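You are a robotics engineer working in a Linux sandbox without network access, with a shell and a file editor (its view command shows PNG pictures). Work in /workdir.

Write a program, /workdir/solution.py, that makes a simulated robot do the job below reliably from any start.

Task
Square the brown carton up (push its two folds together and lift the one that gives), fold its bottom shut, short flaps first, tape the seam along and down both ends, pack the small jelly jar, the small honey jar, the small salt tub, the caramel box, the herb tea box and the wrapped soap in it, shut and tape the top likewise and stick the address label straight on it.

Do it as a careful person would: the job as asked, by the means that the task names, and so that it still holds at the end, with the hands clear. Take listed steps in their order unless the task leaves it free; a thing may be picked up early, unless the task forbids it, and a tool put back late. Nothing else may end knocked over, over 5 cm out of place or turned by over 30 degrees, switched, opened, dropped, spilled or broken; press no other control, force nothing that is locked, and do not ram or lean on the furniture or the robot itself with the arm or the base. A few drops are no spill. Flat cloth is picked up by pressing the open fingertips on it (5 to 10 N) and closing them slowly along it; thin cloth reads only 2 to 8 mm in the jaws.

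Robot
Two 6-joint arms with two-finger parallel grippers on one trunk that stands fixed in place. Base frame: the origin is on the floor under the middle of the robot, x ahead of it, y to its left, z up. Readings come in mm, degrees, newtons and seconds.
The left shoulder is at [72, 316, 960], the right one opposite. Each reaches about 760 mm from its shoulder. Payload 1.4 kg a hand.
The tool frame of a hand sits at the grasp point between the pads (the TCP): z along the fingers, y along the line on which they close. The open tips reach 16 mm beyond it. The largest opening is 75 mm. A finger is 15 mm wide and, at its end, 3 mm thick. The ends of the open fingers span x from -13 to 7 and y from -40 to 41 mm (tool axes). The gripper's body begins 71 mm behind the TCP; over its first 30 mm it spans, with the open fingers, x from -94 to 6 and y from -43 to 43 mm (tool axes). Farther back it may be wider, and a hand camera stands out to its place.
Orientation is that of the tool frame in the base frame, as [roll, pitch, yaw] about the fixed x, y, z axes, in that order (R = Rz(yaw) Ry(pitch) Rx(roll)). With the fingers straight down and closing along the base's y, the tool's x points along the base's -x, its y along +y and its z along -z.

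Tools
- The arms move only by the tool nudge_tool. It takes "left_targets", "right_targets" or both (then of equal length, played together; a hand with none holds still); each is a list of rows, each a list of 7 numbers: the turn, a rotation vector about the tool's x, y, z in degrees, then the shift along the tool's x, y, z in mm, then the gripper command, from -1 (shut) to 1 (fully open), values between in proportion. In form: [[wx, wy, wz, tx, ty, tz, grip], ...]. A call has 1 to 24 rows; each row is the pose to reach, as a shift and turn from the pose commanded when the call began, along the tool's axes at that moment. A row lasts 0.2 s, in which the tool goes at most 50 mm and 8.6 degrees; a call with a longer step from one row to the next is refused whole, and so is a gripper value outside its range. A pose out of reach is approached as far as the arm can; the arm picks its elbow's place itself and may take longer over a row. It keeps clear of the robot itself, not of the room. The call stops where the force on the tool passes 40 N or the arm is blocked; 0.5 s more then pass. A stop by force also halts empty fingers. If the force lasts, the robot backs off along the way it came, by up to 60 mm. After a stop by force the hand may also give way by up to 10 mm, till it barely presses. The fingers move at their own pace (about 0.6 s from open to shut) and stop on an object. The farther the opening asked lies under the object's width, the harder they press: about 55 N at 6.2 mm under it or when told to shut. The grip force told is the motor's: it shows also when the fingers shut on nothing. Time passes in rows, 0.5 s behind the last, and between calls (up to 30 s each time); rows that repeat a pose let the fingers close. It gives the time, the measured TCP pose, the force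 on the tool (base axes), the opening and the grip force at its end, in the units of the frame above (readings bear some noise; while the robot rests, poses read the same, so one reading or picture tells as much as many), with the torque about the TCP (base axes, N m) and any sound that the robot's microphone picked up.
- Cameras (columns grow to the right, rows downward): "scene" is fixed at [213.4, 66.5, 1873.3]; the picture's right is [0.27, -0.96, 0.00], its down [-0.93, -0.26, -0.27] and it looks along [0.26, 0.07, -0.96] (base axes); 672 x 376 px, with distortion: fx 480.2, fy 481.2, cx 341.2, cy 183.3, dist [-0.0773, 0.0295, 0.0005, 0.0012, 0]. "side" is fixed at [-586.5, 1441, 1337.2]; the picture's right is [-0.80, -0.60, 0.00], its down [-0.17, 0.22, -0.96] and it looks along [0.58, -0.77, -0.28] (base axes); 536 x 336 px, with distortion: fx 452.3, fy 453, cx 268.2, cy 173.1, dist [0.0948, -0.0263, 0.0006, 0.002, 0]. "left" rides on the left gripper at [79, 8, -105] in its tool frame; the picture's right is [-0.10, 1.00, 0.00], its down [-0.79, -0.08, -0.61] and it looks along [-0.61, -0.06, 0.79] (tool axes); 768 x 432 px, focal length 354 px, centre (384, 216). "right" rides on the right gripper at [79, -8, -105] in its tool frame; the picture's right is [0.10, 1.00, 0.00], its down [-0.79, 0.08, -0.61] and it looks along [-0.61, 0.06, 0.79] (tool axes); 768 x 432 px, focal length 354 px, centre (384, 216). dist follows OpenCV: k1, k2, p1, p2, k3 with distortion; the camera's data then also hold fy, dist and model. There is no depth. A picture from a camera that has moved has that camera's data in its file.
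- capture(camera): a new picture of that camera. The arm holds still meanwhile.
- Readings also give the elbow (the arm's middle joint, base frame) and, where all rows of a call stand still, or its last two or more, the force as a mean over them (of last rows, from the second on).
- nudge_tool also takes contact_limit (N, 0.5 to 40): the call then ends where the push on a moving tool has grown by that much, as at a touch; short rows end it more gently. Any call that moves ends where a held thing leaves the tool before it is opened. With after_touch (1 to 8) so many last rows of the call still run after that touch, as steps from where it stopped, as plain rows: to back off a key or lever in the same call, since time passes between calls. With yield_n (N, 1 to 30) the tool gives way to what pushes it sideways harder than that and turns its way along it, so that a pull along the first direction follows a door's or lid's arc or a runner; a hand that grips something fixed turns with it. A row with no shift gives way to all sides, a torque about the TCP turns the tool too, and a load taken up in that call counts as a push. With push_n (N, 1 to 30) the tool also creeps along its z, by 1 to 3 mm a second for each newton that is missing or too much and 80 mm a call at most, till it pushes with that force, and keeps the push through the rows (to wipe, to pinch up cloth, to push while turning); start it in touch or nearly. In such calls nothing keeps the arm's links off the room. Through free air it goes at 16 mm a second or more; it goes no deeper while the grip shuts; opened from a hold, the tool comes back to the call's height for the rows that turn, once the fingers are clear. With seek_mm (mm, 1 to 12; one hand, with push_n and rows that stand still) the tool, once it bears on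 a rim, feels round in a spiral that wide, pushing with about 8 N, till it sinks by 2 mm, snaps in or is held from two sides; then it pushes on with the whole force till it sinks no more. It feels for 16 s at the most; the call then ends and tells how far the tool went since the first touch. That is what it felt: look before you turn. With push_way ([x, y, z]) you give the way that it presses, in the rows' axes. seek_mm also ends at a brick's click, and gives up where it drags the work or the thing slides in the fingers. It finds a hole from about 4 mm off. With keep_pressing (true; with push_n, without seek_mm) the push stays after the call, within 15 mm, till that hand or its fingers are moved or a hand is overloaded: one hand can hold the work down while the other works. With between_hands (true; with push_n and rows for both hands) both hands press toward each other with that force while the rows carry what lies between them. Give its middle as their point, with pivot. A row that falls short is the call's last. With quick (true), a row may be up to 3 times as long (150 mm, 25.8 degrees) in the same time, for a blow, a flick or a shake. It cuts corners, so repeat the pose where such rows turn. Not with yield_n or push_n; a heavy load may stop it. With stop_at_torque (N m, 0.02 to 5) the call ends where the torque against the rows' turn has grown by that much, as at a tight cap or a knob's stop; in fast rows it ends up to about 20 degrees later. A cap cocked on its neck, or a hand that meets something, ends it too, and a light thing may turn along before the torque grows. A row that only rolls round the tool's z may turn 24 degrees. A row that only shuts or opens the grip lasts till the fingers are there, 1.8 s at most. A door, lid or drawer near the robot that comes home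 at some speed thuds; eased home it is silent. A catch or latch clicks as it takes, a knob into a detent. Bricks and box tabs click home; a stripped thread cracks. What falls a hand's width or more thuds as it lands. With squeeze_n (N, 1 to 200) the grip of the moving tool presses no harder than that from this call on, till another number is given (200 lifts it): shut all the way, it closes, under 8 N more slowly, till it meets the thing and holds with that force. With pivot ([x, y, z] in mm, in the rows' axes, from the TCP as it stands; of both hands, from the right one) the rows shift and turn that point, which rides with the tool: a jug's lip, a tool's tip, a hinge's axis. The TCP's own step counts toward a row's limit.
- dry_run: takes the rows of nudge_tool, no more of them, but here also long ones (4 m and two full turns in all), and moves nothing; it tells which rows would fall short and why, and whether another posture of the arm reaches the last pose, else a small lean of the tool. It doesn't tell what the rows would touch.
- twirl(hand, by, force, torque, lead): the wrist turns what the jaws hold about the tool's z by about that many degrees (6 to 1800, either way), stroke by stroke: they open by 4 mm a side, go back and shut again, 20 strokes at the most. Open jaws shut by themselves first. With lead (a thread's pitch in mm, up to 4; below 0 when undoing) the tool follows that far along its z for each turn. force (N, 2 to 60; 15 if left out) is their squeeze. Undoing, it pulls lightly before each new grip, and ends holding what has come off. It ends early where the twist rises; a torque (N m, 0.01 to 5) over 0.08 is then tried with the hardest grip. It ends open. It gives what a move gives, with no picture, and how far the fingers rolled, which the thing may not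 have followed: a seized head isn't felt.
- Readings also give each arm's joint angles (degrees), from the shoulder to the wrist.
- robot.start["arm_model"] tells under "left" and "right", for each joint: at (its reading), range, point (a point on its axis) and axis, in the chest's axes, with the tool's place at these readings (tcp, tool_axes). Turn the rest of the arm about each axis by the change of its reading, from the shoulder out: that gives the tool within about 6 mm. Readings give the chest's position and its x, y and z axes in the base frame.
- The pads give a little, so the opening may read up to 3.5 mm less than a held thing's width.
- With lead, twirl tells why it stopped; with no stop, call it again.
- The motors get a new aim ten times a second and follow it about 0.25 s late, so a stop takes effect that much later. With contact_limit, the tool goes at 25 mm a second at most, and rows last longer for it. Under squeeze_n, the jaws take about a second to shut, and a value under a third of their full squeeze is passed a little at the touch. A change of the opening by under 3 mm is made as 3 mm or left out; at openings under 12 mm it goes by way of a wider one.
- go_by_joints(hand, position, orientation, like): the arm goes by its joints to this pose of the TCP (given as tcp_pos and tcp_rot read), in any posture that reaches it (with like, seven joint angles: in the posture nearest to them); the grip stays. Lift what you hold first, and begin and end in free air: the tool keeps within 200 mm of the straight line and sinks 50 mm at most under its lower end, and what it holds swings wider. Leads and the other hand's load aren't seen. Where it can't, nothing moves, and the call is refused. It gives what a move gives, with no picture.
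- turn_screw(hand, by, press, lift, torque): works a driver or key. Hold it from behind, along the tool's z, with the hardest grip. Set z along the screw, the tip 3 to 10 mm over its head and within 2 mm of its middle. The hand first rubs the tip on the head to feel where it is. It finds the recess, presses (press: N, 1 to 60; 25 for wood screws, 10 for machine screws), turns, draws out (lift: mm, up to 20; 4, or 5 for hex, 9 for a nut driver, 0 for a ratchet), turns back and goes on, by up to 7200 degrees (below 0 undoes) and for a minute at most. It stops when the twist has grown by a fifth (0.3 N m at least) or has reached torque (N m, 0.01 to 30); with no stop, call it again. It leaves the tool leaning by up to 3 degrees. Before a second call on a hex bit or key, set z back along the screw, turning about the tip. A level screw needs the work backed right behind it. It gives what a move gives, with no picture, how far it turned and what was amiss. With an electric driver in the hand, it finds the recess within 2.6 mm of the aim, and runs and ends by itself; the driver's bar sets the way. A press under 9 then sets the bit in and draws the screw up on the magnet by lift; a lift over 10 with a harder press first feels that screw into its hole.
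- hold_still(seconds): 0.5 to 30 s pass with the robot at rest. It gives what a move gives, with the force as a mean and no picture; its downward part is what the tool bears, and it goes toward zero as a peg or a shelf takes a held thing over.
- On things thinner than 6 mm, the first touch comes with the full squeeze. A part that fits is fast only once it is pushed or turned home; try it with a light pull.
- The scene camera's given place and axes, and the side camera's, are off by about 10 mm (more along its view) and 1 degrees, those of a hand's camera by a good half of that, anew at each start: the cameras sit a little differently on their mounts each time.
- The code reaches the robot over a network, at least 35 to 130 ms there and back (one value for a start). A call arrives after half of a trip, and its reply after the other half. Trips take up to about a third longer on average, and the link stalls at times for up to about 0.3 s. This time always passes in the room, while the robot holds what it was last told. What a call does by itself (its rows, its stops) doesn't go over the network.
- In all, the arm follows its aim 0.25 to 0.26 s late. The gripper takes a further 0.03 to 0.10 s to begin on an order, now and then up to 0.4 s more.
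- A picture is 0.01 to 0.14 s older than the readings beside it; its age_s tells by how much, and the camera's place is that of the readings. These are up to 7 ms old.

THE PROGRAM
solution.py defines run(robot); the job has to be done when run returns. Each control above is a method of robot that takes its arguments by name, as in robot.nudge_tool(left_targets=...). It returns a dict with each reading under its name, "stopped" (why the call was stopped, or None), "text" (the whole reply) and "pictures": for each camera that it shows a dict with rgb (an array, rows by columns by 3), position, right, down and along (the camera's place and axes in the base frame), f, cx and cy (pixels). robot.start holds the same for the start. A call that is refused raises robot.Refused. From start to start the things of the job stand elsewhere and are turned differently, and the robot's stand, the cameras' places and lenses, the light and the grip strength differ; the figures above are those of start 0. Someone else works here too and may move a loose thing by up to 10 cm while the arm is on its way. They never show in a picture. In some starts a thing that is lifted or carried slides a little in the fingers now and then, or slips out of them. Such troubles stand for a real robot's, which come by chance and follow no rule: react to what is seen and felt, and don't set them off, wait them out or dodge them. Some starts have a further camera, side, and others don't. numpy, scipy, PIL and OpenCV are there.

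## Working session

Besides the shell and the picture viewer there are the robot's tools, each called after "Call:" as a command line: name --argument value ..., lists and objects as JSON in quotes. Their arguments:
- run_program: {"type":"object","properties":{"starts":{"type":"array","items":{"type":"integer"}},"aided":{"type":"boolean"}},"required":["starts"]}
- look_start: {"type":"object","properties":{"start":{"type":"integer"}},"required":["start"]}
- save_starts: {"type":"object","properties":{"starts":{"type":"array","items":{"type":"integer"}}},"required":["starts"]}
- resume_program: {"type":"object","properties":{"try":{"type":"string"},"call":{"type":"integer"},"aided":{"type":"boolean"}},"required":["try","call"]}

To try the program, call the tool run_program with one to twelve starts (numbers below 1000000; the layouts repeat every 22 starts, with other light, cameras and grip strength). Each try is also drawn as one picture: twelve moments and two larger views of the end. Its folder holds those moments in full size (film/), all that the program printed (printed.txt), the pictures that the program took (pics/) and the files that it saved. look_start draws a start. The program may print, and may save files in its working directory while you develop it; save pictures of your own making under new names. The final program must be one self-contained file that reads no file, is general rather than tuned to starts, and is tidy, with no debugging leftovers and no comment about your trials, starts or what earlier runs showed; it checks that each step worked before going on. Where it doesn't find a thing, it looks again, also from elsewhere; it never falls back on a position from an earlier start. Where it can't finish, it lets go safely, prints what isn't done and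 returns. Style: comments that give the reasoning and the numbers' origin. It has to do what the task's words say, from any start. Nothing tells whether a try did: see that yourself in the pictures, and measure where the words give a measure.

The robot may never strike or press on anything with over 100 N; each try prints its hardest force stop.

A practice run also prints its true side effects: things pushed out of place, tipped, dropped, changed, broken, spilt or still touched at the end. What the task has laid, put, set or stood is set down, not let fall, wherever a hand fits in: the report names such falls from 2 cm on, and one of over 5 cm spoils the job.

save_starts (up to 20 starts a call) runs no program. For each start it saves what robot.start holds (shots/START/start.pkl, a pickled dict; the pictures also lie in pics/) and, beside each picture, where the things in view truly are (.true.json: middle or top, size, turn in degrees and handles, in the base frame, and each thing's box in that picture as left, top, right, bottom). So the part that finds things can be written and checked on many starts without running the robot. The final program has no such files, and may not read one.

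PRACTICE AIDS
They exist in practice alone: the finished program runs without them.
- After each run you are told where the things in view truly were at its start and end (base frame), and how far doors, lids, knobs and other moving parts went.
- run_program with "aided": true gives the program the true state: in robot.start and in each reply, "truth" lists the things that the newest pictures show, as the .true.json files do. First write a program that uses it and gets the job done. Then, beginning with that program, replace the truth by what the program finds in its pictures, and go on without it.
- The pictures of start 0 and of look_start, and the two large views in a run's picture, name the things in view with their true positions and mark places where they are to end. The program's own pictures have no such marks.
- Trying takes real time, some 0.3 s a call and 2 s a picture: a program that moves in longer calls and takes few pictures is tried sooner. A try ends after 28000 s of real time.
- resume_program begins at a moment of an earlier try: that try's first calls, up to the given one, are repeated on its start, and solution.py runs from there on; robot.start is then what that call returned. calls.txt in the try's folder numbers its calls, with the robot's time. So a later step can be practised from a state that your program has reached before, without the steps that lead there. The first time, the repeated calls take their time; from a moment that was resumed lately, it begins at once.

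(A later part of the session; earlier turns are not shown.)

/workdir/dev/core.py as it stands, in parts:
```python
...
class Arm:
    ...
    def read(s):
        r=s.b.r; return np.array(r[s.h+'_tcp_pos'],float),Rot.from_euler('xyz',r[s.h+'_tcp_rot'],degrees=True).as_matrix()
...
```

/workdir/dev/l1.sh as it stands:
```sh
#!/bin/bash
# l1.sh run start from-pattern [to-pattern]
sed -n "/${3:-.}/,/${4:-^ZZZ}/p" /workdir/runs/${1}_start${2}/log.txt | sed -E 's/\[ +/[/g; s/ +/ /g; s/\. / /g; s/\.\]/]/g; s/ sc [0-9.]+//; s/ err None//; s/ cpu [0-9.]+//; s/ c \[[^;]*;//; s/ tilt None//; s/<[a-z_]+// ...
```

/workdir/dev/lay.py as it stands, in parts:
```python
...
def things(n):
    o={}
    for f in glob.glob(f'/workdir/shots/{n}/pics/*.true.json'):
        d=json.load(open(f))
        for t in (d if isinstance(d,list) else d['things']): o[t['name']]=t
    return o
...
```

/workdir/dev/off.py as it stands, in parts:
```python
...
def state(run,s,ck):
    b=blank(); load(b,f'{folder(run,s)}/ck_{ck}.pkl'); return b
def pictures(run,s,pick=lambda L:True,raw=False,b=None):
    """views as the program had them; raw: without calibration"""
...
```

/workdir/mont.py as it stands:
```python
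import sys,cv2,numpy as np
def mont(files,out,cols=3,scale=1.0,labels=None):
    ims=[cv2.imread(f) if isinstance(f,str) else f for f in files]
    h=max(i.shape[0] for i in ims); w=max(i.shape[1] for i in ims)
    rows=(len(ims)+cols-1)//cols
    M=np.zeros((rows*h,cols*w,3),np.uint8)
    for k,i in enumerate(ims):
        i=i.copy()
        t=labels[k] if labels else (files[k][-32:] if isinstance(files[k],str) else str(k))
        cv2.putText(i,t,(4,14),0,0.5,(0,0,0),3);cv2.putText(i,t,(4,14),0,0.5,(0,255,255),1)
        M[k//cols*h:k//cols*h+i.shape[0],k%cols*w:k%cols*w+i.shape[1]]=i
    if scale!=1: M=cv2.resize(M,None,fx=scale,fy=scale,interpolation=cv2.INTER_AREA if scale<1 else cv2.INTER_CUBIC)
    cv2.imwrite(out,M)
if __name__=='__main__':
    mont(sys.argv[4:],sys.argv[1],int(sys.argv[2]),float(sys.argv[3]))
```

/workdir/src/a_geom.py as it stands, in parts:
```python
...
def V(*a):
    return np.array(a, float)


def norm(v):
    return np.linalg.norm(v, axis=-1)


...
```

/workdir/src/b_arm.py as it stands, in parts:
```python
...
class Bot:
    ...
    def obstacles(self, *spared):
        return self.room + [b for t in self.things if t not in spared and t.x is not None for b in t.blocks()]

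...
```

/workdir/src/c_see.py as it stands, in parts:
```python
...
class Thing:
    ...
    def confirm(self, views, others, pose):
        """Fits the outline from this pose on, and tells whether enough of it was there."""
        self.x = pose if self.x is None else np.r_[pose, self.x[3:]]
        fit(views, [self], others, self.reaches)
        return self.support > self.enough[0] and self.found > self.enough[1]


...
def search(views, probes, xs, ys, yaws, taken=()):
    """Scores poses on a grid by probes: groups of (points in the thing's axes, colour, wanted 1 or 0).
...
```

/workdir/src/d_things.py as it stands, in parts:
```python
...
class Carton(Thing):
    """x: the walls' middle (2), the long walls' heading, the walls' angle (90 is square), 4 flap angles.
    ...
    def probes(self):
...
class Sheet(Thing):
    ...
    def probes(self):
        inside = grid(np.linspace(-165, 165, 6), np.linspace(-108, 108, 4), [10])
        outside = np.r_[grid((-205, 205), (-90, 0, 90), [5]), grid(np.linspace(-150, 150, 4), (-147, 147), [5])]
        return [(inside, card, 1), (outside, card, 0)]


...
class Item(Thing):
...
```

```bash
cd /workdir; cat dev/sh.py; cat dev/off.py; cat dev/vw.py; for s in 3 5 7 10 12; do echo "=== $s"; dev/l1.sh 102 $s | grep -v "^ r " | tail -14; done
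```

```text
"""sh.py run start cols scale n1 n2 ...: pictures (by capture number) with the things' outlines as the program had them"""
exec(open('/workdir/dev/off.py').read())
run,s,cols,scale=sys.argv[1:5]; ns=list(map(int,sys.argv[5:]))
b,views,T=pictures(run,s,lambda L:L['n'] in ns)
ims=[]
for v in views:
    th=[]
    for cls,name,state_,x in v.L['things']:
        t=Item(name) if cls=='Item' else Carton(x,state_) if cls=='Carton' else globals()[cls](); t.x=x; th.append(t)
    im=cv2.resize(draw(v,th,th),(768,432)); cv2.putText(im,str(v.L['n']),(5,20),0,.7,(0,255,255),2); ims.append(im)
c=int(cols); ims+=[ims[0]*0]*(-len(ims)%c)
cv2.imwrite('/workdir/v/a.png',cv2.resize(np.vstack([np.hstack(ims[i:i+c]) for i in range(0,len(ims),c)]),None,fx=float(scale),fy=float(scale),interpolation=cv2.INTER_AREA))
"""offline harness"""
import glob,pickle,sys,os,time,json
exec('\n'.join(open(f).read() for f in sorted(glob.glob('/workdir/src/*.py'))+['/workdir/dev/hooks.py']))
sys.path.insert(0,'/workdir'); from mont import mont
class Fake: pass
def blank():
    r=Fake(); r.start=pickle.load(open('/workdir/shots/17/start.pkl','rb')); return Bot(r)
def folder(run,s): return f'/workdir/runs/{int(run):03d}_start{s}'
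def state(run,s,ck):
    b=blank(); load(b,f'{folder(run,s)}/ck_{ck}.pkl'); return b
def pictures(run,s,pick=lambda L:True,raw=False,b=None):
    """views as the program had them; raw: without calibration"""
    d=folder(run,s); b=b or blank(); views=[]; T={}
    Ls=pickle.load(open(d+'/pics.pkl','rb')); files=sorted(glob.glob(d+'/pics/*.png'))[-len(Ls):]
    for L,file in zip(Ls,files):
        assert L['cam'] in file
        if not pick(L): continue
        b.reading=L['r']
        for a in b.arms:
            a.__dict__.update({k:v for k,v in L['arms'][a.name].items() if k!='error'})
            if not raw: a.error[:]=L['arms'][a.name]['error']; a.recalibrate()
        if not raw: b.scene_error[:]=L['scene_error']
        v=View(dict(L['pic'],rgb=cv2.imread(file)[:,:,::-1].copy()),b,getattr(b,L['cam'],None)); v.L=L; views.append(v)
        T.update({t['name']:t for t in L['r'].get('truth',[])})
    return b,views,T
def draw(v,things,others=()):
    im=np.clip(v.rgb*120,0,255).astype(np.uint8)[:,:,::-1].copy(); im[v.hidden>0]=im[v.hidden>0]//2+V(60,0,0).astype(np.uint8)
    for t in things:
        if t.x is None: continue
        rows,h=outline(v,t,others)
        if len(rows):
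            o,d=find_edges(v.map(t.colour),h,rows,3)
            for r,o,d in zip(rows,o,d): cv2.circle(im,tuple(np.rint(r[3:5]).astype(int).tolist()),1,(0,255,0) if d>.2 and abs(o)<2 else (0,0,255),-1)
    return im[::-1,::-1].copy() if v.arm else im
class Sim:
    """ideal stand-in: arms go where told; for catching bugs and clearances"""
    def __init__(s,b): s.b=b; s.t=0
    def reading(s):
        r=dict(s.b.reading); r.update(clock=s.t,stopped=None,text='')
        for a in s.b.arms:
            p,R,_=forward(a.side,a.goal); r[a.name+'_tcp_pos']=p; r[a.name+'_tcp_rot']=Rotation.from_matrix(R).as_euler('xyz',degrees=True)
            g=(a.grip+1)*37.5; r[a.name+'_finger_gap']=g if g>1 else s.width(a)
        return r
    def width(s,a):
        p,R=a.aim
        if a.held is not None and len(a.held)==1: return s.w
        if a.side==1 and (a.held is not None or norm(s.b.gun.p-p)<70): return 23
        for t in s.b.items:
            if norm(t.p+Z*45-p)<35: s.w=width_in(t,R)-1; return s.w
        return 3 if DEV.get('flap',1) else 0
    def nudge_tool(s,**k): s.b.heard+='rip'; s.t+=.5+.2*len(k.get('left_targets') or k['right_targets']); return s.reading()
    def go_by_joints(s,**k): return s.reading()
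    def hold_still(s,seconds): s.t+=seconds; return s.reading()
def dry(b,*fs,verbose=0):
    global follow,st,gt,LOG,glance,recognise,it,lt,bare
    glance=it=lt=lambda *a:None; bare=lambda b:0
    def recognise(bot,c,*o,**k): watch(bot,*bot.arms); bot.things[0]=bot.carton=c; c.x[3]=91
    b.robot=Sim(b); b.reading=b.robot.reading(); st=gt=lambda *a:None
    def follow(bot,t,*c):
        return 0
    out=[]; mins={}
    def play(self,plans,**kw):
        n=max(map(len,plans.values())); Q={a:np.array([r[0] for r in pl+pl[-1:]*(n-len(pl))]) for a,pl in plans.items()}
        for a,pl in plans.items():
            q=Q[a]; M=np.minimum(q-Q_LO,Q_HI-q); M[:,2]=np.minimum(M[:,2],q[:,2]-FORE_BEND-20); m=M.min(); j=M.min(0).argmin()+1
            mid,rad=a.balls(q,(pl[-1][1]+1)*37.5); o=self.other(a); om,orad=o.balls(Q.get(o,o.goal[None]))
            D={'table':mid[...,2]-TABLE,'mount':block_distance(mid,self.room[0]),'fence':block_distance(mid,self.room[1]),'arm':(norm(mid[:,:,None]-om[:,None])-orad).min(-1)}
            for t in self.things:
                if t is self.carton and not DEV.get('carton') or t is self.gun and norm(t.p-a.aim[0])<190 or isinstance(t,Item) and norm(t.p-a.aim[0])<170 and abs(a.aim[1][2,1])<.05 and (a.grip>-1 or a.held is not None): continue
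                D[t.name[:5]]=distance(mid,t.blocks())
            c=(99,'')
            for k,d in D.items():
                d=d-rad; d[:,FINGER_ENDS]=99
                if k=='table' and a.held is not None: d[:,HAND_BALLS:HAND_BALLS+len(a.held)]=99
                c=min(c,(d.min(),f'{k}{d.min(0).argmin()}'))
            who=_who(); k=who.split('<')[-1] if who.startswith(('go<','lift<')) else who.split('<')[0]; k=k+a.name[0].upper()
            e=mins.get(k,((99,0),(99,''))); mins[k]=min(e[0],(m,j)),min(e[1],c)
            if who.startswith('drag'): DEV['dragged']=1
        return _p(self,plans,**kw)
    Bot.play=play; LOG=print if verbose else (lambda *a:None); DEV['dragged']=0
    try:
        for f in fs: f(b)
    except Failed as e: print('FAILED',e)
    print(f't{b.robot.t:.0f}',' '.join(f'{k}:'+f'J{j}={m:.0f} '*int(m<4)+f'{w}={c:.0f}'*int(c<3) for k,((m,j),(c,w)) in mins.items() if m<4 or c<3))
import sys,glob,os,cv2
sys.path.insert(0,'/workdir')
from mont import mont
# usage: vw.py cols scale RUN[:start,start]|- patterns...   hand pictures are turned upright
cols=int(sys.argv[1]); sc=float(sys.argv[2]); run,_,st=sys.argv[3].partition(':')
if run=='-': run=max(int(os.path.basename(f).split('_')[0]) for f in glob.glob('/workdir/runs/*'))
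runs=[f'/workdir/runs/{int(run):03d}_start{s}' for s in st.split(',')] if st else sorted(glob.glob('/workdir/runs/%03d_*'%int(run)))
fs=[]
for r in runs:
    for p in sys.argv[4:] or ['pics/*']:
        p,_,sl=p.partition('@'); g=[f for f in sorted(glob.glob(r+'/'+p)) if f.endswith(('png','jpg'))]
        fs+=eval(f'g[{sl}]') if sl else g
if not sys.argv[4:]: fs=[f for f in fs if '/000_' not in f]
ims=[]
for f in fs:
    i=cv2.imread(f)
    if f.endswith(('left.png','right.png')): i=i[::-1,::-1].copy()
    ims.append(i)
mont(ims,'/workdir/v/a.png',cols,sc,[f.split('_start')[1].split('/')[0]+':'+os.path.basename(f)[:-4] for f in fs]); print(len(fs))
=== 3
#359 pinch | l [595 -23 918] e[1 1 2] f[0.3 -0.5 -0.6] g0 | r [518 -131 936] e[-1 -2 2] f[0.5 0.2 -1.4] g75
#360 pinch | l [609 -2 934] e[1 1 1] f[-1 0.8 -0.1] g0 | r [502 -152 949] e[0 -3 0] f[1.3 0.5 -1 ] g75
#361 go | l [306 235 986] e[-1 2 0] f[-0.4 0.5 0.1] g75
#362 go | r [306 -235 987] e[0 -2 0] f[0.2 -0 -1.3] g75
 recognise on end [0.0, -0.05] [532 -78 -34 90 0 0 0 0]
#366 go | l [305 235 986] e[-1 2 -1] f[-0.4 0.5 0.2] g75
#367 go | r [306 -234 987] e[0 -1 0] f[0.2 -0.1 -1.4] g75
#371 go | l [312 503 974] e[-1 1 0] f[-0.3 0.1 -0.4] g75
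#372 go | r [310 -351 959] e[-1 -1 0] f[-0.2 -0.2 0.6] g75
#376 go | l [427 482 963] e[2 -1 -1] f[0.1 -0.4 0.2] g75
#377 go | r [404 -320 944] e[0 -1 0] f[0.5 0.3 0.3] g75
#381 go | l [354 280 923] e[1 2 -1] f[0.2 -1.3 -1 ] g75
#382 go | r [356 -21 899] e[-3 -1 0] f[1.4 2.4 -2 ] g75
FAILED turn the carton is not to be seen
=== 5
#111 open_tube | r [441 -29 821] e[-10 -10 -7] f[4.4 5 -14.6] g75
#113 open_tube | r [420 -182 927] e[0 -1 -2] f[-1.8 -1.4 3.1] g75
#114 go | l [306 232 988] e[0 0 1] f[0.5 0.2 -1.3] g75
#115 go | r [307 -232 987] e[0 1 1] f[-1 -0.9 2.7] g75
 recognise lying [0.0, -0.05] [446 -39 -101 80 0 0 0 0]
#119 go | l [306 232 988] e[0 0 1] f[0.5 0.2 -1.3] g75
#120 go | r [307 -232 988] e[0 1 1] f[-0.9 -0.9 2.5] g75
#124 go | l [311 502 975] e[-1 0 1] f[-0.3 -0 -0.5] g75
#125 go | r [311 -350 957] e[0 0 -1] f[-0.1 -0.3 1 ] g75
#129 go | l [425 483 965] e[0 0 0] f[0.6 -0.3 -0.7] g75
#130 go | r [404 -320 944] e[0 -1 0] f[0.4 0.2 -0.1] g75
#134 go | l [352 278 922] e[0 0 -2] f[0.3 -0.5 0 ] g75
#135 go | r [359 -18 905] e[0 3 5] f[0.7 1.6 -2 ] g75
FAILED open the carton is not to be seen
=== 7
#596 shove | r [570 -191 833] e[-1 1 -1] f[1.1 0.9 -2.1] g0
#597 shove | r [571 -190 835] e[0 0 0] f[1.5 1.1 -2.5] g0
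#598 shove | r [572 -190 834] e[0 0 0] f[1.6 1 -2.6] g0
#599 shove | r [559 -208 831] e[-2 -2 -3] f[-1.1 -0.5 1.8] g0
#600 go | r [305 -233 986] e[-1 0 -1] f[-0.3 0.4 -0 ] g75
 saw carton [546 -82 -33 93 92 90 140 70] moved 1 sup 0.57/235 cin [597, -105, 837] yaw 59.0; fb=90 lb=90 bt=1 lt=1 rt=1 lw=87
#604 go | r [558 -209 836] e[-1 -1 1] f[1.9 1.1 -2.2] g0
#605 shove | r [571 -191 834] e[1 1 0] f[1.3 0.8 -2.3] g0
#606 shove | r [572 -190 835] e[0 0 1] f[1.4 1 -2.7] g0
#607 shove | r [571 -190 833] e[0 0 -1] f[1.2 0.8 -2.4] g0
#608 shove | r [559 -208 831] e[-1 -1 -4] f[-0.8 -0.5 2.6] g0
#609 go | r [306 -233 986] e[0 0 -1] f[-0.6 0.2 -0 ] g75
 saw carton [546 -82 -33 93 92 90 142 70] moved 1 sup 0.56/233 cin [597, -105, 837] yaw 59.0; fb=90 lb=90 bt=1 lt=1 rt=1 lw=87
FAILED turn the carton could not be pushed into place
=== 10
#386 go | l [305 327 984] e[0 0 -3] f[-0.9 0.2 2.7] g74
 dq [-0.5 -0.8 0.4 -2.8 -1 -1.3]
#387 go | r [395 -50 949] e[0 1 1] f[0.8 -0.8 0.4] g45
#391 go | r [306 -233 988] e[-1 0 1] f[0.4 0.3 -0.6] g75
#392 go | l [305 233 986] e[-1 0 -1] f[0.4 0.2 -0.4] g74
 saw carton [549 -68 -36 90 5 1 1 1] moved inf sup 0.71/280 cin [584, -94, 837] yaw 55.0; bb=90 fb=90 lb=90 bt=1 ft=1 lw=88
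#396 go | r [394 -52 950] e[-1 -1 2] f[1 -0.6 0 ] g45
#400 go | r [306 -234 988] e[0 -1 1] f[0.7 0.7 -1.1] g75
#401 go | l [304 233 985] e[-2 0 -2] f[0.3 0.2 -0.1] g74
 saw carton [549 -68 -36 90 6 1 2 1] moved inf sup 0.74/285 cin [584, -94, 837] yaw 55.0; bb=90 fb=90 lb=90 bt=1 ft=1 lw=88
 dq [-0.9 -0.6 -0.6 -0.3 -0.7 -2.6]
#405 go | r [395 -51 950] e[0 0 3] f[0.5 -0.4 0.5] g45
 saw carton [544 -71 -42 93 3 -0 9 -4] moved 7 sup 0.47/159 cin [584, -94, 837] yaw 55.0; fb=90 lb=90 bt=1 ft=1 bw=92 lw=88
FAILED turn the right hand cannot reach [377 -31 953]
=== 12
 TRUE cin [485, -112, 891] yaw -25.0; bb=90 fb=90 lb=90 rb=90 bw=92 lw=88
#254 lift | l [450 -73 984] e[-1 -1 -5] f[-1.9 1.2 1.8] g0 | r [516 -141 992] e[-1 -1 3] f[-0.2 0.6 -0.5] g0
#255 go | l [307 233 988] e[1 0 1] f[-0.3 -0.1 -0.3] g75
#256 go | r [303 -234 986] e[-3 -1 -1] f[0.2 0.4 -0.3] g75
 recognise on flaps [0.0, -0.05, -0.05] [490 -109 -26 88 88 88 51 51]
#260 go | l [307 234 987] e[1 1 0] f[-0.3 -0.2 -0.2] g75
#261 go | r [302 -235 985] e[-4 -2 -1] f[0.1 0.3 0.3] g75
#265 go | l [311 502 974] e[-1 1 0] f[-0.2 -0 0 ] g75
#266 go | r [310 -351 958] e[-1 0 -1] f[-0.2 -0.2 1.7] g75
#270 go | l [424 482 966] e[-1 -1 1] f[0.4 -0.5 -0.7] g75
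#271 go | r [406 -320 943] e[2 -1 -1] f[0.1 0.1 1 ] g75
#275 go | l [352 279 921] e[-1 0 -2] f[0.1 -0.4 0.2] g75
#276 go | r [359 -21 901] e[0 0 1] f[0.9 2 -2 ] g75
FAILED long the carton is not to be seen
```

```bash
cd /workdir; cat src/j_turn.py
```

```text
# =====================================================================================
# Turning the carton over. On its flaps it offers nothing to grip, so it is pinched by its long walls
# and rolled onto its far end. The fingers' backs are slippery: the right hand bears it with the edge
# of a pad, and the left fingertip only backs that up. On end, it is taken by a flap.
# =====================================================================================
PAD = V(-3, -37.5, 16)  # the end of the right hand's outer pad
SQUEEZE = 6.0  # from about 9 N on, the soft arms twist aside
# The pinch, 30 mm from the top and the near end, as the carton rolls over the flaps' edge: how far along the
# seam from the carton's middle, how high, and how far the right hand leans back. It turns with the carton at first.
ROLL = ((-80, 149, 58), (-78, 175, 54), (-72, 205, 45), (-62, 231, 30), (-45, 250, 12), (-10, 245, 10), (25, 232, 10),
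        (55, 215, 10), (75, 200, 10), (88, 187, 10))


def backing_axes(bot):
    """The left tool's axes against the seam. It leans well into its wall and stays beside what the carton sweeps."""
    x, turn = bot.carton.x, rot(Z, bot.carton.x[2])
    Rs = V(*[rot(z, spin) @ frame(z, Y) for tilt in (45, 55, 65) for az in range(-90, -39, 10) for spin in range(0, 360, 20)
             for z in [toward(az) * sind(tilt) - Z * cosd(tilt)]])
    spots = local(x, [(along, HALF + off, height) for along, height, _ in ROLL[::3] for off in (0, 25)])
    swept = block(local(x, 150 * Z), (250, HALF, 200), turn)
    merit = bot.rate(bot.left, spots - (turn @ Rs @ TIP)[:, None], (turn @ Rs)[:, None], 0, fixtures(bot) + [swept], 12, other=((), ()))
    return Rs[(merit - 20 * Rs[:, 1, 2]).argmax()]


def bearing(x, along, height, lean, off):
    """The right pad's place and the tool axes. The pad bites while it is within about 40 degrees of the wall."""
    return (local(x, (along, -HALF - off, height)),
            rot(Z, x[2]) @ frame(Y * sind(40) + (X * sind(lean) - Z * cosd(lean)) * cosd(40), Y))


def first_pinch(carton):
    p, R = bearing(carton.x, *ROLL[0], 10)
    return p - R @ PAD, R


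def tip_over(bot):
    L, R, carton = bot.left, bot.right, bot.carton
    backing = backing_axes(bot)

    def ways(along, height, lean, off=0, force=0):
        turn = rot(Z, carton.x[2])
        # Pushing a little higher, the left finger keeps its side from sagging.
        return {L: (local(carton.x, (along, HALF + off, height + 6)), turn @ backing, -1, -force * turn[:, 1]),
                R: (*bearing(carton.x, along, height, lean, off), 1, force * turn[:, 1])}

    def pinch(*step):
        ran = bot.play({arm: arm.plan([way], point, rows=3) for (arm, way), point in zip(ways(*step).items(), (TIP, PAD))})
        return ran and abs(norm(L.at(TIP) - R.at(PAD)) - 2 * (HALF + step[3])) < 25

    for _ in range(4):
        for (arm, way), point in zip(ways(*ROLL[0], 24).items(), (TIP, PAD)):
            bot.go(arm, *way[:3], point=point)
        if follow(bot, carton, None, L, R) < 15:
            break
    for off, force in ((10, 0), (-1, 0), (0, 2), (0, SQUEEZE)):
        pinch(*ROLL[0], off, force)
    for along, height, lean in ROLL:
        if not pinch(along, height, lean, 0, SQUEEZE):
            break
    for step in ((height, lean, 0, 2), (height + 3, lean, 0), (height + 20, lean + 10, 25)):
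        pinch(along, *step)
    recognise(bot, Carton((*local(carton.x, X * 66)[:2], carton.x[2], 90, 0, 0, 0, 0), 'on end'), carton)


def turn_over(bot):
    for _ in range(6):
        if bot.carton.state == 'upright':
            return
        if bot.carton.state == 'on flaps':
            shove(bot, bot.places['bottom'] + 12 * X)  # nearer, the hand's camera meets the robot's body
            tip_over(bot)
        elif stand(bot, bot.right, bot.places['packing'], 'upright'):
            let_go(bot, bot.right)
            recognise(bot, bot.carton)
    raise Failed('the carton could not be turned over')
```

```bash
cd /workdir; export OMP_NUM_THREADS=1; python3 dev/sh.py 102 3 3 0.6 363 364 365 && cp v/a.png v/a1.png; python3 dev/sh.py 102 5 3 0.6 116 117 118 && cp v/a.png v/a2.png;  python3 dev/sh.py 102 12 3 0.6 257 258 259 && cp v/a.png v/a3.png; python3 dev/sh.py 102 10 3 0.6 388 389 390 && cp v/a.png v/a4.png; python3 -c "
import cv2,numpy as np
cv2.imwrite('v/a.png',np.vstack([cv2.imread(f'v/a{i}.png') for i in (1,2,3,4)]))"
```

```text
(no output)
```

View /workdir/v/a.png

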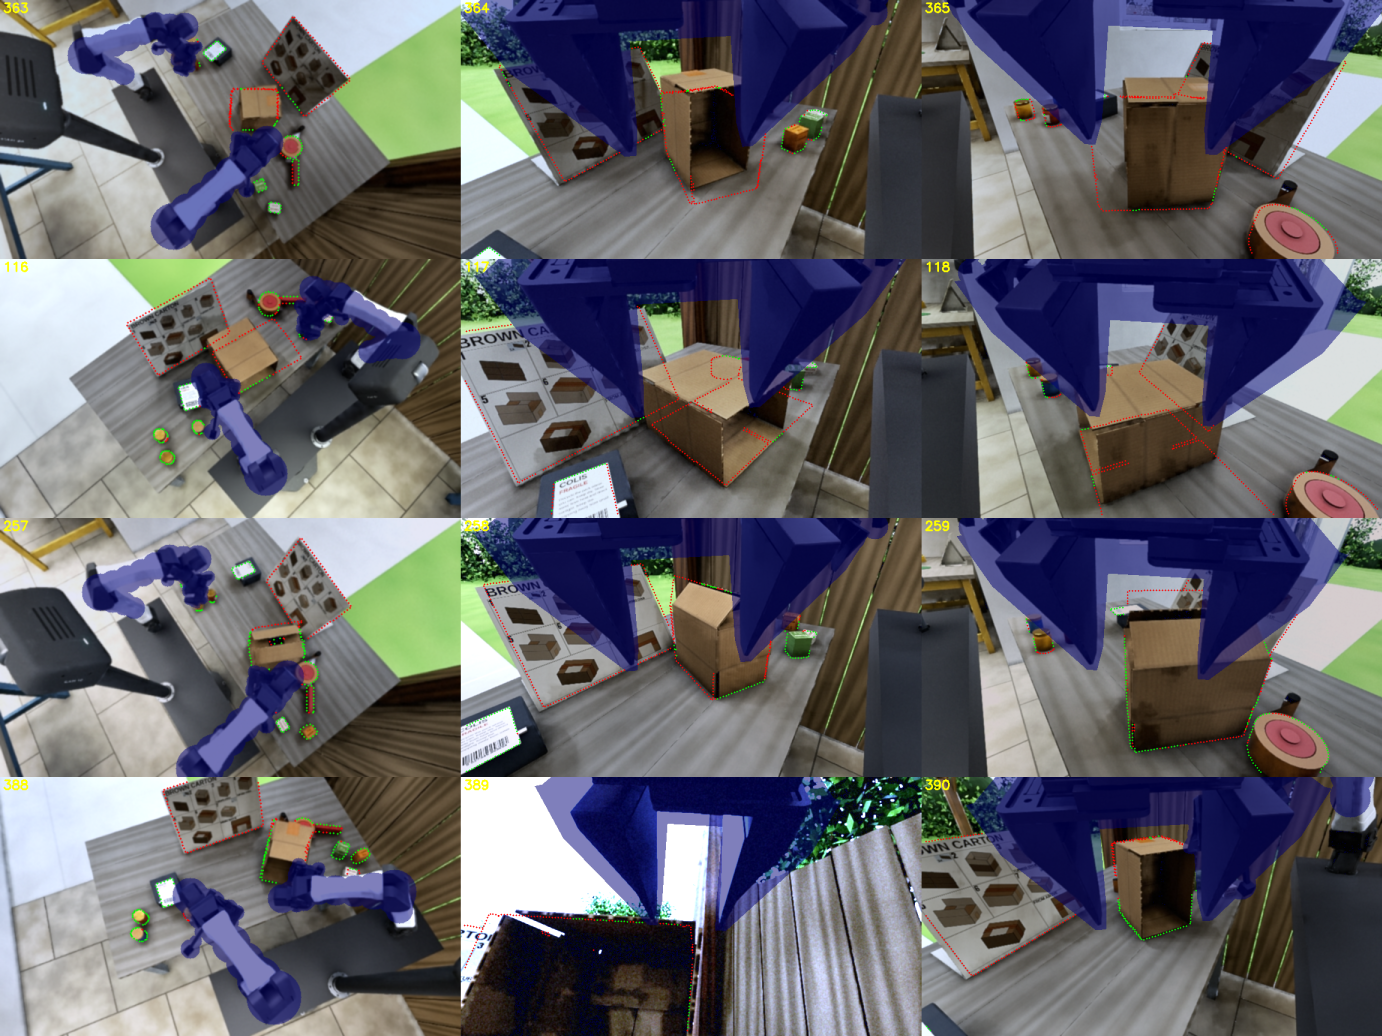

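```bash
cd /workdir; export OMP_NUM_THREADS=1; grep -n "def obstacles" -A12 src/b_arm.py; cat > /tmp/t1.py <<'E'
exec(open('/workdir/dev/off.py').read())
def things_of(L):
    th=[]
    for cls,name,state_,x in L['things']:
        t=Item(name) if cls=='Item' else Carton(x,state_) if cls=='Carton' else globals()[cls](); t.x=x; th.append(t)
    return th
for s,ns,ck,c in ((3,(363,364,365),'turn',Carton([532,-78,-34,90,0,0,0,0],'on end')),(5,(116,117,118),'open',Carton([446,-39,-101,80,0,0,0,0],'lying')),(12,(257,258,259),'long',Carton([490,-109,-26,88,88,88,51,51],'on flaps'))):
    b=state(102,s,ck); b,views,T=pictures(102,s,lambda L:L['n'] in ns,b=b)
    b.things[0]=b.carton=c
    xs,ys=(np.arange(k-130,k+131,10) for k in c.x[:2])
    poses,score=search(views,c.probes(),xs,ys,c.yaws,b.obstacles(c))
    print(s,poses[score.argmax()],score.max(),T['brown carton'])
    for i in range(3):
        pose=poses[score.argmax()]; x=c.x.copy(); ok=c.confirm(views,b.things,pose); print('  ',pose,score.max().round(3),ok,c.x,c.support,c.found); c.x=x
        score = score * (norm((poses - pose) * V(1, 1, 2)) > 40)
    x=c.x.copy(); ok=c.confirm(views,b.things,x[:3]); print('  direct',ok,c.x,c.support,c.found)
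E
python3 /tmp/t1.py
```

```text
280:    def obstacles(self, *spared):
281-        return self.room + [b for t in self.things if t not in spared and t.x is not None for b in t.blocks()]
282-
283-    def clearance(self, arm, q, gap, blocks, touching=False, other=None):
284-        """How near the arm comes to anything at q[..., 6]. The finger ends may be meant to touch."""
285-        middles, radii = arm.balls(q, gap)
286-        d = middles[..., 2] - TABLE
287-        for box in blocks:
288-            d = np.minimum(d, block_distance(middles, box))
289-        if touching:
290-            d[..., FINGER_ENDS] = 99
291-        for middle, radius in zip(*(other or self.other(arm).balls())):
292-            d = np.minimum(d, norm(middles - middle) - radius - 10)
3 [432.  -8. -58.] 0.5916045801274462 {'name': 'brown carton', 'centre': [492.0, -142.0, 833.0], 'size': [220.0, 101.0, 4.0], 'yaw': 62.0, 'tilt': 87, 'foot_top_z': [723.0, 943.0]}
   [432.  -8. -58.] 0.592 False [438.   -7.9 -58.1  92.5  -5.6   0.    4.6   0. ] 0.09245742092457421 38
   [502. -18. -66.] 0.555 False [506.1 -47.5 -70.8  93.4   8.9  -1.9  -1.1   3. ] 0.11139896373056994 43
   [462.   2. -74.] 0.547 False [463.2 -22.4 -76.9  89.6  -0.7   0.   -2.    0. ] 0.04941176470588235 21
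  direct True [528.9 -72.2 -29.7  92.5   1.    0.8   5.5   0.6] 0.7762863534675615 347
5 [ 406.   41. -133.] 0.46974810578515563 {'name': 'brown carton', 'centre': [452.0, -24.0, 722.0], 'size': [220.0, 101.0, 4.0], 'yaw': -100.0, 'tilt': 0, 'foot_top_z': [720.0, 723.0]}
   [ 406.   41. -133.] 0.47 False [ 428.    21.9 -132.6   86.3   -1.3   -1.2    0.1    0. ] 0.0648854961832061 34
   [396. -39. -85.] 0.467 False [400.4  -9.2 -99.5  92.1   3.5   3.   -0.2  -2.3] 0.3432203389830508 162
   [356. -49. -69.] 0.461 False [364.9 -40.9 -70.7  85.2   0.    4.2  -7.1   0.6] 0.07905982905982906 37
  direct True [453.7 -17.7 -99.7  92.6   0.9   1.3  -5.7  -1.6] 0.8905109489051095 366
12 [520. -79.  -2.] 0.5176930470797689 {'name': 'brown carton', 'centre': [452.0, -182.0, 846.0], 'size': [220.0, 101.0, 4.0], 'yaw': -25.0, 'tilt': 90, 'foot_top_z': [796.0, 897.0]}
   [520. -79.  -2.] 0.518 False [512.  -85.5  -5.   82.5  88.4  88.   52.9  51.2] 0.22332506203473945 90
   [570. -89.   6.] 0.512 False [ 561.1 -106.1    0.6   90.4   88.5   89.    47.4   52.4] 0.13709677419354838 51
   [ 520. -129.  -50.] 0.507 False [ 522.5 -107.8  -50.    79.3   90.5   88.2   58.1   49.7] 0.3333333333333333 125
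  direct True [ 489.4 -110.3  -25.1   88.1   87.1   86.6   51.7   58.2] 0.8888888888888888 344
```

```bash
cd /workdir; export OMP_NUM_THREADS=1; sed -n 1,30p src/a_geom.py | head -20; grep -n "probes\|search(" src/*.py; cat dev/ed.py; cat src/g_open.py
```

```text
import re

import cv2
import numpy as np
from scipy.spatial.transform import Rotation

# =====================================================================================
# Geometry. Lengths are in mm, angles in degrees, forces in N, all in the base frame.
# =====================================================================================
X, Y, Z = np.eye(3)
LEVEL = np.array([1.0, 1.0, 0.0])
TABLE = 720.0  # height of the packing table


class Failed(Exception):
    """A step could not be done or did not take."""


def V(*a):
    return np.array(a, float)
src/b_arm.py:242:        short = {arm: re.search(r'row (\d+).*?short by ([\d.]+) mm', str(text)) for arm in rows
src/c_see.py:253:def search(views, probes, xs, ys, yaws, taken=()):
src/c_see.py:254:    """Scores poses on a grid by probes: groups of (points in the thing's axes, colour, wanted 1 or 0).
src/c_see.py:263:    for points, colour, wanted in probes if len(alive) else ():
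src/d_things.py:114:    def probes(self):
src/d_things.py:156:    def probes(self):
src/d_things.py:205:    def probes(self):
src/d_things.py:230:    def probes(self):
src/d_things.py:253:    def probes(self):
src/d_things.py:275:    def probes(self):
src/d_things.py:294:    poses, score = search(views, thing.probes(), xs, ys, thing.yaws, bot.obstacles(thing))
src/e_survey.py:66:    poses, score = search(views[:5], bot.carton.probes(), np.arange(250, 720, 12), np.arange(-350, 400, 12), Sheet.yaws)
src/l_label.py:35:        total, count = sightings([bot.look()], white, local(label.x, label.probes()[0][0]))
def sub(f,a,b):
    f='/workdir/src/'+f+'.py' if '/' not in f else f
    s=open(f).read(); assert s.count(a)==1,(f,a[:60],s.count(a)); open(f,'w').write(s.replace(a,b))
def cut(f,a,b,new):
    """replaces from a up to (not including) b; b None = end"""
    f='/workdir/src/'+f+'.py' if '/' not in f else f
    s=open(f).read(); assert s.count(a)==1,(f,a[:60],s.count(a)); i=s.index(a); j=len(s) if b is None else s.index(b,i+1)
    open(f,'w').write(s[:i]+new+s[j:])
# =====================================================================================
# Making room, squaring the carton up and standing it on its top flaps
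# =====================================================================================
def fixtures(bot):
    return bot.obstacles(bot.carton, *bot.items)


def flap_grip(carton, side=-1):
    """Where and how the left hand holds the near short flap, or the right hand the right long one.

    It leans along the flap, so that it can do so before and after a quarter turn, and holds so far
    toward one corner that the fingers' flared roots stay clear of the flap at the other.
    """
    flap, off, lean = (1, 43, 35) if side < 0 else (3, 15, 15)
    middle, _, axes = carton.panels(carton.x)[1][flap]
    run, reach, face = axes.T
    return middle + reach * 31 - run * off, frame(-reach * cosd(lean) - run * sind(lean), -side * face)


def flap_way(carton, side):
    """The poses by which the open fingers go onto the flap. Where that is level, they come down in front of it."""
    (grip, R), out = flap_grip(carton, side), carton.placed(carton.x)[3]
    if out[2] > 0.5:
        return [(grip + out * 55, R), (grip, R)]
    return [(grip + out * 32 + Z * height, R) for height in (130, 70, 10)] + [(grip, R)]


def rate_flap_ways(bot, cartons, blocks):
    ways = [flap_way(carton, -1) for carton in cartons]
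    return rate_poses(bot, bot.left, sum(ways, []), 45, blocks).reshape(len(cartons), -1).min(-1)


def rate_poses(bot, arm, poses, gap, blocks):
    """The merit of single poses (TCP, tool axes), where a want of room or reach counts threefold."""
    ps, Rs = (V(*part)[:, None] for part in zip(*poses))
    merit = bot.rate(arm, ps, Rs, gap, blocks, other=((), ()))
    return merit + 2 * np.minimum(merit - 20, 0)


def rate_room(xs, points, blocks, enough):
    gaps = V(*[distance(local(x, points), blocks).min() for x in xs])
    return np.minimum(gaps, enough) + 10 * np.minimum(gaps - 12, 0)


def choose_places(bot):
    """Where the carton stands for each piece of work.

    For taping, the seam has to run at about -32 degrees: then the gun reaches both ends and the left hand still fits
    beside it. Each place is the one near the best for the arms that the board, the feeder and the table's edge leave.
    """
    L, R, blocks = bot.left, bot.right, bot.obstacles(bot.carton, bot.gun, *bot.items)
    xs, bot.places = grid(np.arange(420, 541, 10), np.arange(-155, 41, 10), (-28, -32, -36, -40)), {}
    free = rate_room(xs, rim(130, 82, 40), blocks[1:], 30) - 0.6 * np.maximum(0, bot.edge + 100 - xs[:, 0])

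    def choose(work, best, *ratings):
        merit = free - 0.12 * norm((xs - best) * V(1, 1, 6)) + sum(ratings)
        bot.places[work] = xs[merit.argmax()]

    def rate(arm, pose, gap):
        return rate_poses(bot, arm, map(pose, cartons), gap, blocks)

    for end, state, best in (('bottom', 'on flaps', (470, -45, -32)), ('top', 'upright', (500, -55, -32))):
        cartons = [Carton((*x, 90, 0, 0, 0, 0), state) for x in xs]
        in_the_way = np.maximum(0, 0.08 * xs[:, 1] - xs[:, 2] - 29)  # beyond that line, the left arm is in the gun's way
        choose(end, best, -3 * in_the_way, rate(R, lambda c: gun_hand(c, END + 15, DOWN, 96), 24),
               rate(R, lambda c: gun_hand(c, -END, DOWN, 38), 24), rate(R, first_pinch, 75) * (end == 'bottom'))
        choose('folding ' + end, bot.places[end], rate(L, flap_grip, 20), rate(L, sweep_end, 75))
    choose('packing', (460, 5, -32), rate(L, flap_grip, 20), 0.3 * rate(R, lambda c: flap_grip(c, 1), 20))


def standing_zone(bot):
    """What the carton sweeps as it is swung round at its places."""
    return [block(local(x, 0 * X), (125, 125, 99), rot(Z, turn)) for x in bot.places.values() for turn in (0, 30, 60)]


def choose_flat_place(bot):
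    """Where the sheet is squared up: both hands get at its folds, and then the left one at a flap."""
    L, R, blocks = bot.left, bot.right, fixtures(bot)
    xs = grid(np.arange(420, 541, 15), np.arange(-125, 41, 15), (-114, -106, -98, -90, -82))
    merit = rate_room(xs, np.r_[rim(185, 127, 10), rim(140, 90, 10)], blocks[1:], 25) - 0.06 * norm((xs - V(470, -70, -98)) * V(1, 1, 3))
    merit -= np.maximum(0, bot.edge + 70 + 185 * abs(cosd(xs[:, 2])) - xs[:, 0])
    for arm, A, at, gap in ((L, tool(5, -35), (-205, 0, 25), 0), (R, tool(5), (205, 0, 25), 0),
                            (R, tool(25, -10), (10, 0, 142), 0), (R, tool(22, 35), (-70, 0, 125), 75)):
        poses = [(local(x, at + rot(Z, 90) @ A @ -TIP), rot(Z, x[2] + 90) @ A) for x in xs]
        merit += rate_poses(bot, arm, poses, gap, blocks)
    tubes = [Carton((*local(x, -75 * X)[:2], x[2] + 3, 90, 0, 0, 0, 0), 'lying') for x in xs]
    bot.flat_place = xs[(merit + 1.5 * rate_flap_ways(bot, tubes, blocks)).argmax()]


def drag_way(bot):
    """Poses of the sheet from where it lies to its place, bent round what stands in the way."""
    t, blocks = np.linspace(0, 1, 9)[:, None], fixtures(bot)[1:]
    straight = bot.carton.x + (bot.flat_place - bot.carton.x) * t

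    def merit(bend):
        room = V(*[distance(local(x, rim(185, 127, 10)), blocks).min() for x in straight + 4 * t * (1 - t) * bend])
        return np.minimum(room, 15).sum() - 0.1 * norm(bend * V(1, 1, 3))

    return straight + 4 * t * (1 - t) * max(grid((-50, -25, 0, 25), (-40, 0, 40), (-10, 0, 10)), key=merit)


def work_zone(bot, way):
    """Where no goods may stand: the sheet's way, the hands at its folds, and the carton as it is swung round."""
    zone = [block(local(x, 0 * X), (190, 132, 99), rot(Z, x[2])) for x in way]
    zone.append(block(local(bot.flat_place, (-35, 0, 0)), (265, 135, 99), rot(Z, bot.flat_place[2])))
    zone.append(block(local(bot.flat_place, (-185, -200, 0)), (55, 100, 99), rot(Z, bot.flat_place[2])))
    return zone + standing_zone(bot)


def make_room(bot):
    zone = work_zone(bot, drag_way(bot))
    for _ in range(12):
        items = [item for item in bot.items if distance(item.p, zone) < 30]
        if not items:
            return
        set_aside(bot, easiest(bot, items), zone)


def tow(bot, way, spots, press, pull):
    """Slides the carton through nine poses under two fingertips, which press and pull with these forces on its spots."""
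    paths = V(*[local(x, spots) for x in way]).swapaxes(0, 1)
    for arm, path in zip(bot.arms, paths):
        Rs = V(*[tool(ahead, 12 * arm.side, yaw=yaw * arm.side) for ahead in range(0, 50, 10) for yaw in (0, 20)])
        merit = bot.rate(arm, path[None] - (Rs @ TIP)[:, None], Rs[:, None], 0, fixtures(bot)) - 10 * Rs[:, 0, 2]
        bot.go(arm, path[0] + Z * 50, Rs[merit.argmax()], -1, point=TIP)
    if follow(bot, bot.carton, None, *bot.arms) > 25:
        return
    bot.move_both(*[(path[0] + Z * 5,) for path in paths], point=TIP, step=20)
    bot.move_both(*[(path[0], None, None, -press * Z) for path in paths], point=TIP, rows=2)
    for i in (*range(1, 9), 8, 8):
        pulls = unit(paths[:, i] - paths[:, i - 1] + 1e-6) * pull * (i < 8)
        bot.play({arm: arm.steer((path[i], None, None, along - press * Z), most=press + 4, rows=2, rolling=True, slack=4)
                  for arm, path, along in zip(bot.arms, paths, pulls)})
    bot.move_both(*[(arm.at(TIP), None, None, -Z) for arm in bot.arms], point=TIP, rows=2)
    bot.move_both(*[(path[-1] + Z * 70, None, None, 0 * X) for path in paths], point=TIP, rows=4)
    bot.carton.x[:3] = (way[0] + 3 * way[-1]) / 4


def drag(bot):
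    """Slides the sheet to its place. The table holds it back with 0.3 of what bears on it."""
    for enough in (22, 22, 30, 45, 60):
        watch(bot, *bot.arms)
        follow(bot, bot.carton, None, *bot.arms)
        if norm((bot.carton.x - bot.flat_place) * V(1, 1, 3)) < enough:
            return
        make_room(bot)
        tow(bot, drag_way(bot), V((-85, -25, 12), (85, -25, 13)), 5, 1.6)
    raise Failed('the flat carton could not be slid into reach')


def shift_parcel(bot, place, within):
    """Slides the full, taped carton to this place. The fingertips bear beyond the ends of the label."""
    carton = bot.carton
    for _ in range(4):
        if astray(carton, place) < within:
            return
        height = carton.top[2] - TABLE
        tow(bot, np.linspace(carton.x[:3], place, 9), V((-85, 25, height), (80, -25, height)), 8, 3.3)
        watch(bot, *bot.arms)
        follow(bot, carton, None, *bot.arms)
    raise Failed('the parcel could not be slid into place')


CAP = V(-3, -10, 2)  # where a corner of the carton sits between the open fingers


def open_tube(bot, most):
    """Pushes the folds together and lifts the right one, which gives, up and over. Tells whether it gave.

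    The folds are round and only give when the left finger bears low on its fold and the right one high.
    The left finger is the stop; the right one pushes along the diagonal, ever less as the tube opens.
    """
    L, R, sheet = bot.left, bot.right, bot.carton
    for _ in range(3):
        a, yaw = toward(sheet.x[2]), sheet.x[2] + 90
        stop = sheet.p - a * 185
        bot.go(L, stop - a * 22 + Z * 50, tool(5, -35, yaw=yaw), -1, point=TIP)
        bot.go(R, stop + a * 392 + Z * 50, tool(5, yaw=yaw), -1, point=TIP)
        if follow(bot, sheet, None, L, R) < 8:
            break
    a = toward(sheet.x[2])
    stop = sheet.p - a * 185

    def corner(angle):
        return stop + a * (LONG + SHORT * cosd(angle)) + Z * (CARD + SHORT * sind(angle))

    def push(angle, force, offset, left_axes=None, right_axes=None, point=TIP):
        diagonal = unit(stop - corner(angle)) * force
        return bot.play({L: L.plan([(None, left_axes, None, -diagonal * LEVEL - Z)], TIP, rows=4),
                         R: R.plan([(corner(angle) + offset, right_axes, None, diagonal)], point, rows=4)})

    def raise_fold(angle, force):
        ran = push(angle, force, 4 * a - 10 * Z, tool(5, -max(35, angle - 62), yaw=yaw), tool(5 + angle / 5, -angle / 10, yaw=yaw))
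        return ran and abs(norm(L.at(TIP) - R.at(TIP)) - norm(corner(angle) - stop) - 6) < 20

    bot.move_both((stop - a * 15 + Z * 5,), (stop + a * 385 + Z * 2,), point=TIP, rows=3)
    bot.move_both((stop - a * 3 + Z * 5, None, None, 3 * a - 2 * Z),
                  (stop + a * 373 + Z * 2, None, None, -3 * a - Z), point=TIP, rows=3)
    bot.move_both((None, None, None, 12 * a - 3 * Z), (None, None, None, -12 * a - Z), point=TIP, rows=3)
    bot.move(R, stop + a * 373 + Z * 25, force=-12 * a, point=TIP, rows=3)
    if not (all(bot.move_both((None, None, None, force * a - 3 * Z), (None, None, None, -force * a), point=TIP, rows=2)
                for force in np.linspace(12, most, 4)[1:])
            and all(raise_fold(*step) for step in ((13, 18), (22, 14), (32, 12), (45, 9), (60, 7)))):
        bot.move_both(*[(arm.at(TIP), None, None, 0 * X) for arm in bot.arms], point=TIP, rows=4)
        lift(bot, L, R)
        return False
    for step in ((75, 5), (90, 4), (100, 3)):
        raise_fold(*step)
    # The card springs back to about 50 degrees. From there the open fingers cap the corner and press it right over.
    bot.play({R: R.plan([(corner(angle) + 4 * a - 10 * Z, None, None, 0 * X) for angle in (85, 70, 55, 40)]
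                        + [(corner(40) + 30 * a + 40 * Z,)], TIP, step=15)})
    bot.move(R, corner(48) + 30 * a + 40 * Z, tool(15, 35, yaw=yaw), 1, point=CAP)
    bot.move(R, corner(48) + 4 * a + 4 * Z, point=CAP, step=15)
    for angle, force in ((60, 5), (75, 4), (90, 3)):
        push(angle, force, 4 * a + 4 * Z, point=CAP)
    bot.play({L: L.plan([(None, None, None, a - Z)], TIP, rows=4),
              R: R.plan([(corner(105) + 4 * a + 4 * Z, None, None, -a - 7 * Z)], CAP, rows=4)})
    clear = stop - a * 90 + Z * 130
    bot.move(L, clear, L.reaching(tool(5, -30, yaw=yaw), clear, point=TIP), force=0 * X, point=TIP)
    bot.play({R: R.plan([(corner(angle) + 4 * a + 4 * Z, tool(22, 35, yaw=yaw), None, -8 * Z) for angle in (120, 135)],
                        CAP, step=10)})
    bot.call('hold_still', seconds=15)  # the creases take a set with time
    bot.play({R: R.plan([(corner(angle) + 4 * a + 4 * Z, None, None, 0 * X) for angle in (120, 105, 90)]
                        + [(corner(85) + 50 * a + 60 * Z,)], CAP, step=10)})
    recognise(bot, Carton((*(stop + a * (LONG / 2 + 12))[:2], sheet.x[2], 80, 0, 0, 0, 0), 'lying'), sheet)
    return bot.carton is not sheet


def square_up(bot):
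    choose_places(bot)
    make_gun_handy(bot)
    choose_flat_place(bot)
    LOG('places', bot.flat_place, *bot.places.values(), bot.gun.x.round(), bot.gun_home)
    for most in (24, 22, 26, 24):  # newtons; the creases differ, and much more counts as a blocked arm
        drag(bot)
        if open_tube(bot, most):
            return
    raise Failed('the carton did not open')


def seize_flap(bot, arm):
    carton = bot.carton
    watch(bot, bot.other(arm), where=ASIDE)
    for _ in range(3):
        hover(bot, carton, lambda: {arm: flap_way(carton, arm.side)[0]}, 0.2, also=[bot.other(arm)])
        *way, grip = flap_way(carton, arm.side)
        if bot.play({arm: arm.plan(way)}) and bot.move(arm, *grip, step=12):
            bot.play({arm: arm.plan([(None, None, -1)])}, squeeze_n=200)
            if 1 < arm.gap < 8:
                return
        let_go(bot, arm)
    raise Failed('the flap was missed')


def let_go(bot, arm):
    """Opens the fingers on a flap and draws them off it."""
    bot.move(arm, grip=0, force=0 * X)
    clear = arm.aim[0] + bot.carton.placed(bot.carton.x)[3] * 50
    bot.move(arm, clear, arm.reaching(arm.aim[1], clear), step=25)


def stand(bot, arm, place, state):
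    """The hand takes a flap and swings the carton to this place, with the flaps at work on top. It keeps its hold."""
    seize_flap(bot, arm)
    carton = bot.carton
    (grip, R), middle = flap_grip(carton, arm.side), carton.placed(carton.x)[0]
    arm.load = 1.2, R.T @ (middle - grip)
    goal = Carton(np.r_[place, carton.x[3:]], state)
    turn, ways = rotvec(flap_grip(goal, arm.side)[1] @ R.T), []
    end, bulk = goal.placed(goal.x)[0], np.concatenate(carton.parts(carton.x)) - middle
    for t in np.linspace(0, 1, 6):
        T = rv(turn * t)
        p = (middle + (end - middle) * t) * LEVEL + Z * (TABLE + 25 - 15 * t - (bulk @ T[2]).min())
        ways.append((p + T @ (grip - middle), T @ R))
    swung = bot.play({arm: arm.plan(ways, step=25, turn=5)})
    arm.load = None
    if swung and arm.gap > 1:
        bot.move(arm, end + T @ (grip - middle) - Z * 3, step=8)
        bot.move(arm, *arm.pose())  # wherever it has come down, the hand neither carries nor presses it
        bot.things[0] = bot.carton = goal
        return True
    bot.move(arm, grip=0)
    bot.move(arm, arm.aim[0] - arm.aim[1][:, 2] * 45, step=15)
    recognise(bot, carton, goal)
    return False


def push_off(bot):
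    """Where the lying carton leaves the left hand no room before the robot's body, its left end is pushed ahead."""
    L, carton = bot.left, bot.carton
    for _ in range(3):
        q = L.reach(*(V(*part) for part in zip(*flap_way(carton, -1))))[0]
        lack = 12 - (distance(L.balls(q, 45)[0], bot.room[:1]) - L.balls(q, 45)[1]).min()
        if lack < 4:
            return
        middle, a, _, out = carton.placed(carton.x)
        edge = middle - a * 90 + out * (RIM['n'] + FLAP) + Z * (HALF - 10)  # of the upper long flap
        bot.go(L, edge + out * 25 + Z * 50, tool(15), -1, point=TIP)
        bot.move(L, edge + out * 25, point=TIP, step=25)
        bot.creep(L, [(edge + out * (6 - (lack + 6) * t), None, None, 0 * X) for t in (0, .5, 1, 1)], most=4)
        bot.play({L: L.plan([(edge + out * 25, None, None, 0 * X), (edge + out * 25 + Z * 90,)], TIP)})
        follow(bot, carton, None, *bot.arms)


def stand_on_flaps(bot):
    """Ends with the near flap in the left hand. Folding turns the carton by about 4 degrees, which is allowed for."""
    place = bot.places['folding bottom'] - 4 * Z
    for _ in range(3):
        if bot.carton.state != 'lying':
            return slide(bot, place)
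        push_off(bot)
        if stand(bot, bot.left, place, 'on flaps'):
            return
    raise Failed('the carton could not be stood up')


def slide(bot, place):
    """The left hand takes the near flap and slides the carton to this place, which takes up to 5 N when it is full."""
    L, carton = bot.left, bot.carton
    seize_flap(bot, L)
    for _ in range(4):
        change = place - carton.x[:3]
        if norm(change * V(1, 1, 4)) < 20:
            return
        (p, R), middle = L.pose(), carton.p
        bot.creep(L, [(middle + change * LEVEL * t + T @ (p - middle), T @ R, None, 0 * X)
                      for t in np.linspace(0, 1, 3 + int(norm(change * V(1, 1, 4)) / 15))[1:]
                      for T in [rot(Z, change[2] * t)]], 0 * X, most=8, rows=2)
        bot.move(L, *L.pose(), force=0 * X)
        carton.x[:3] = place
        follow(bot, carton, None, bot.right)
```

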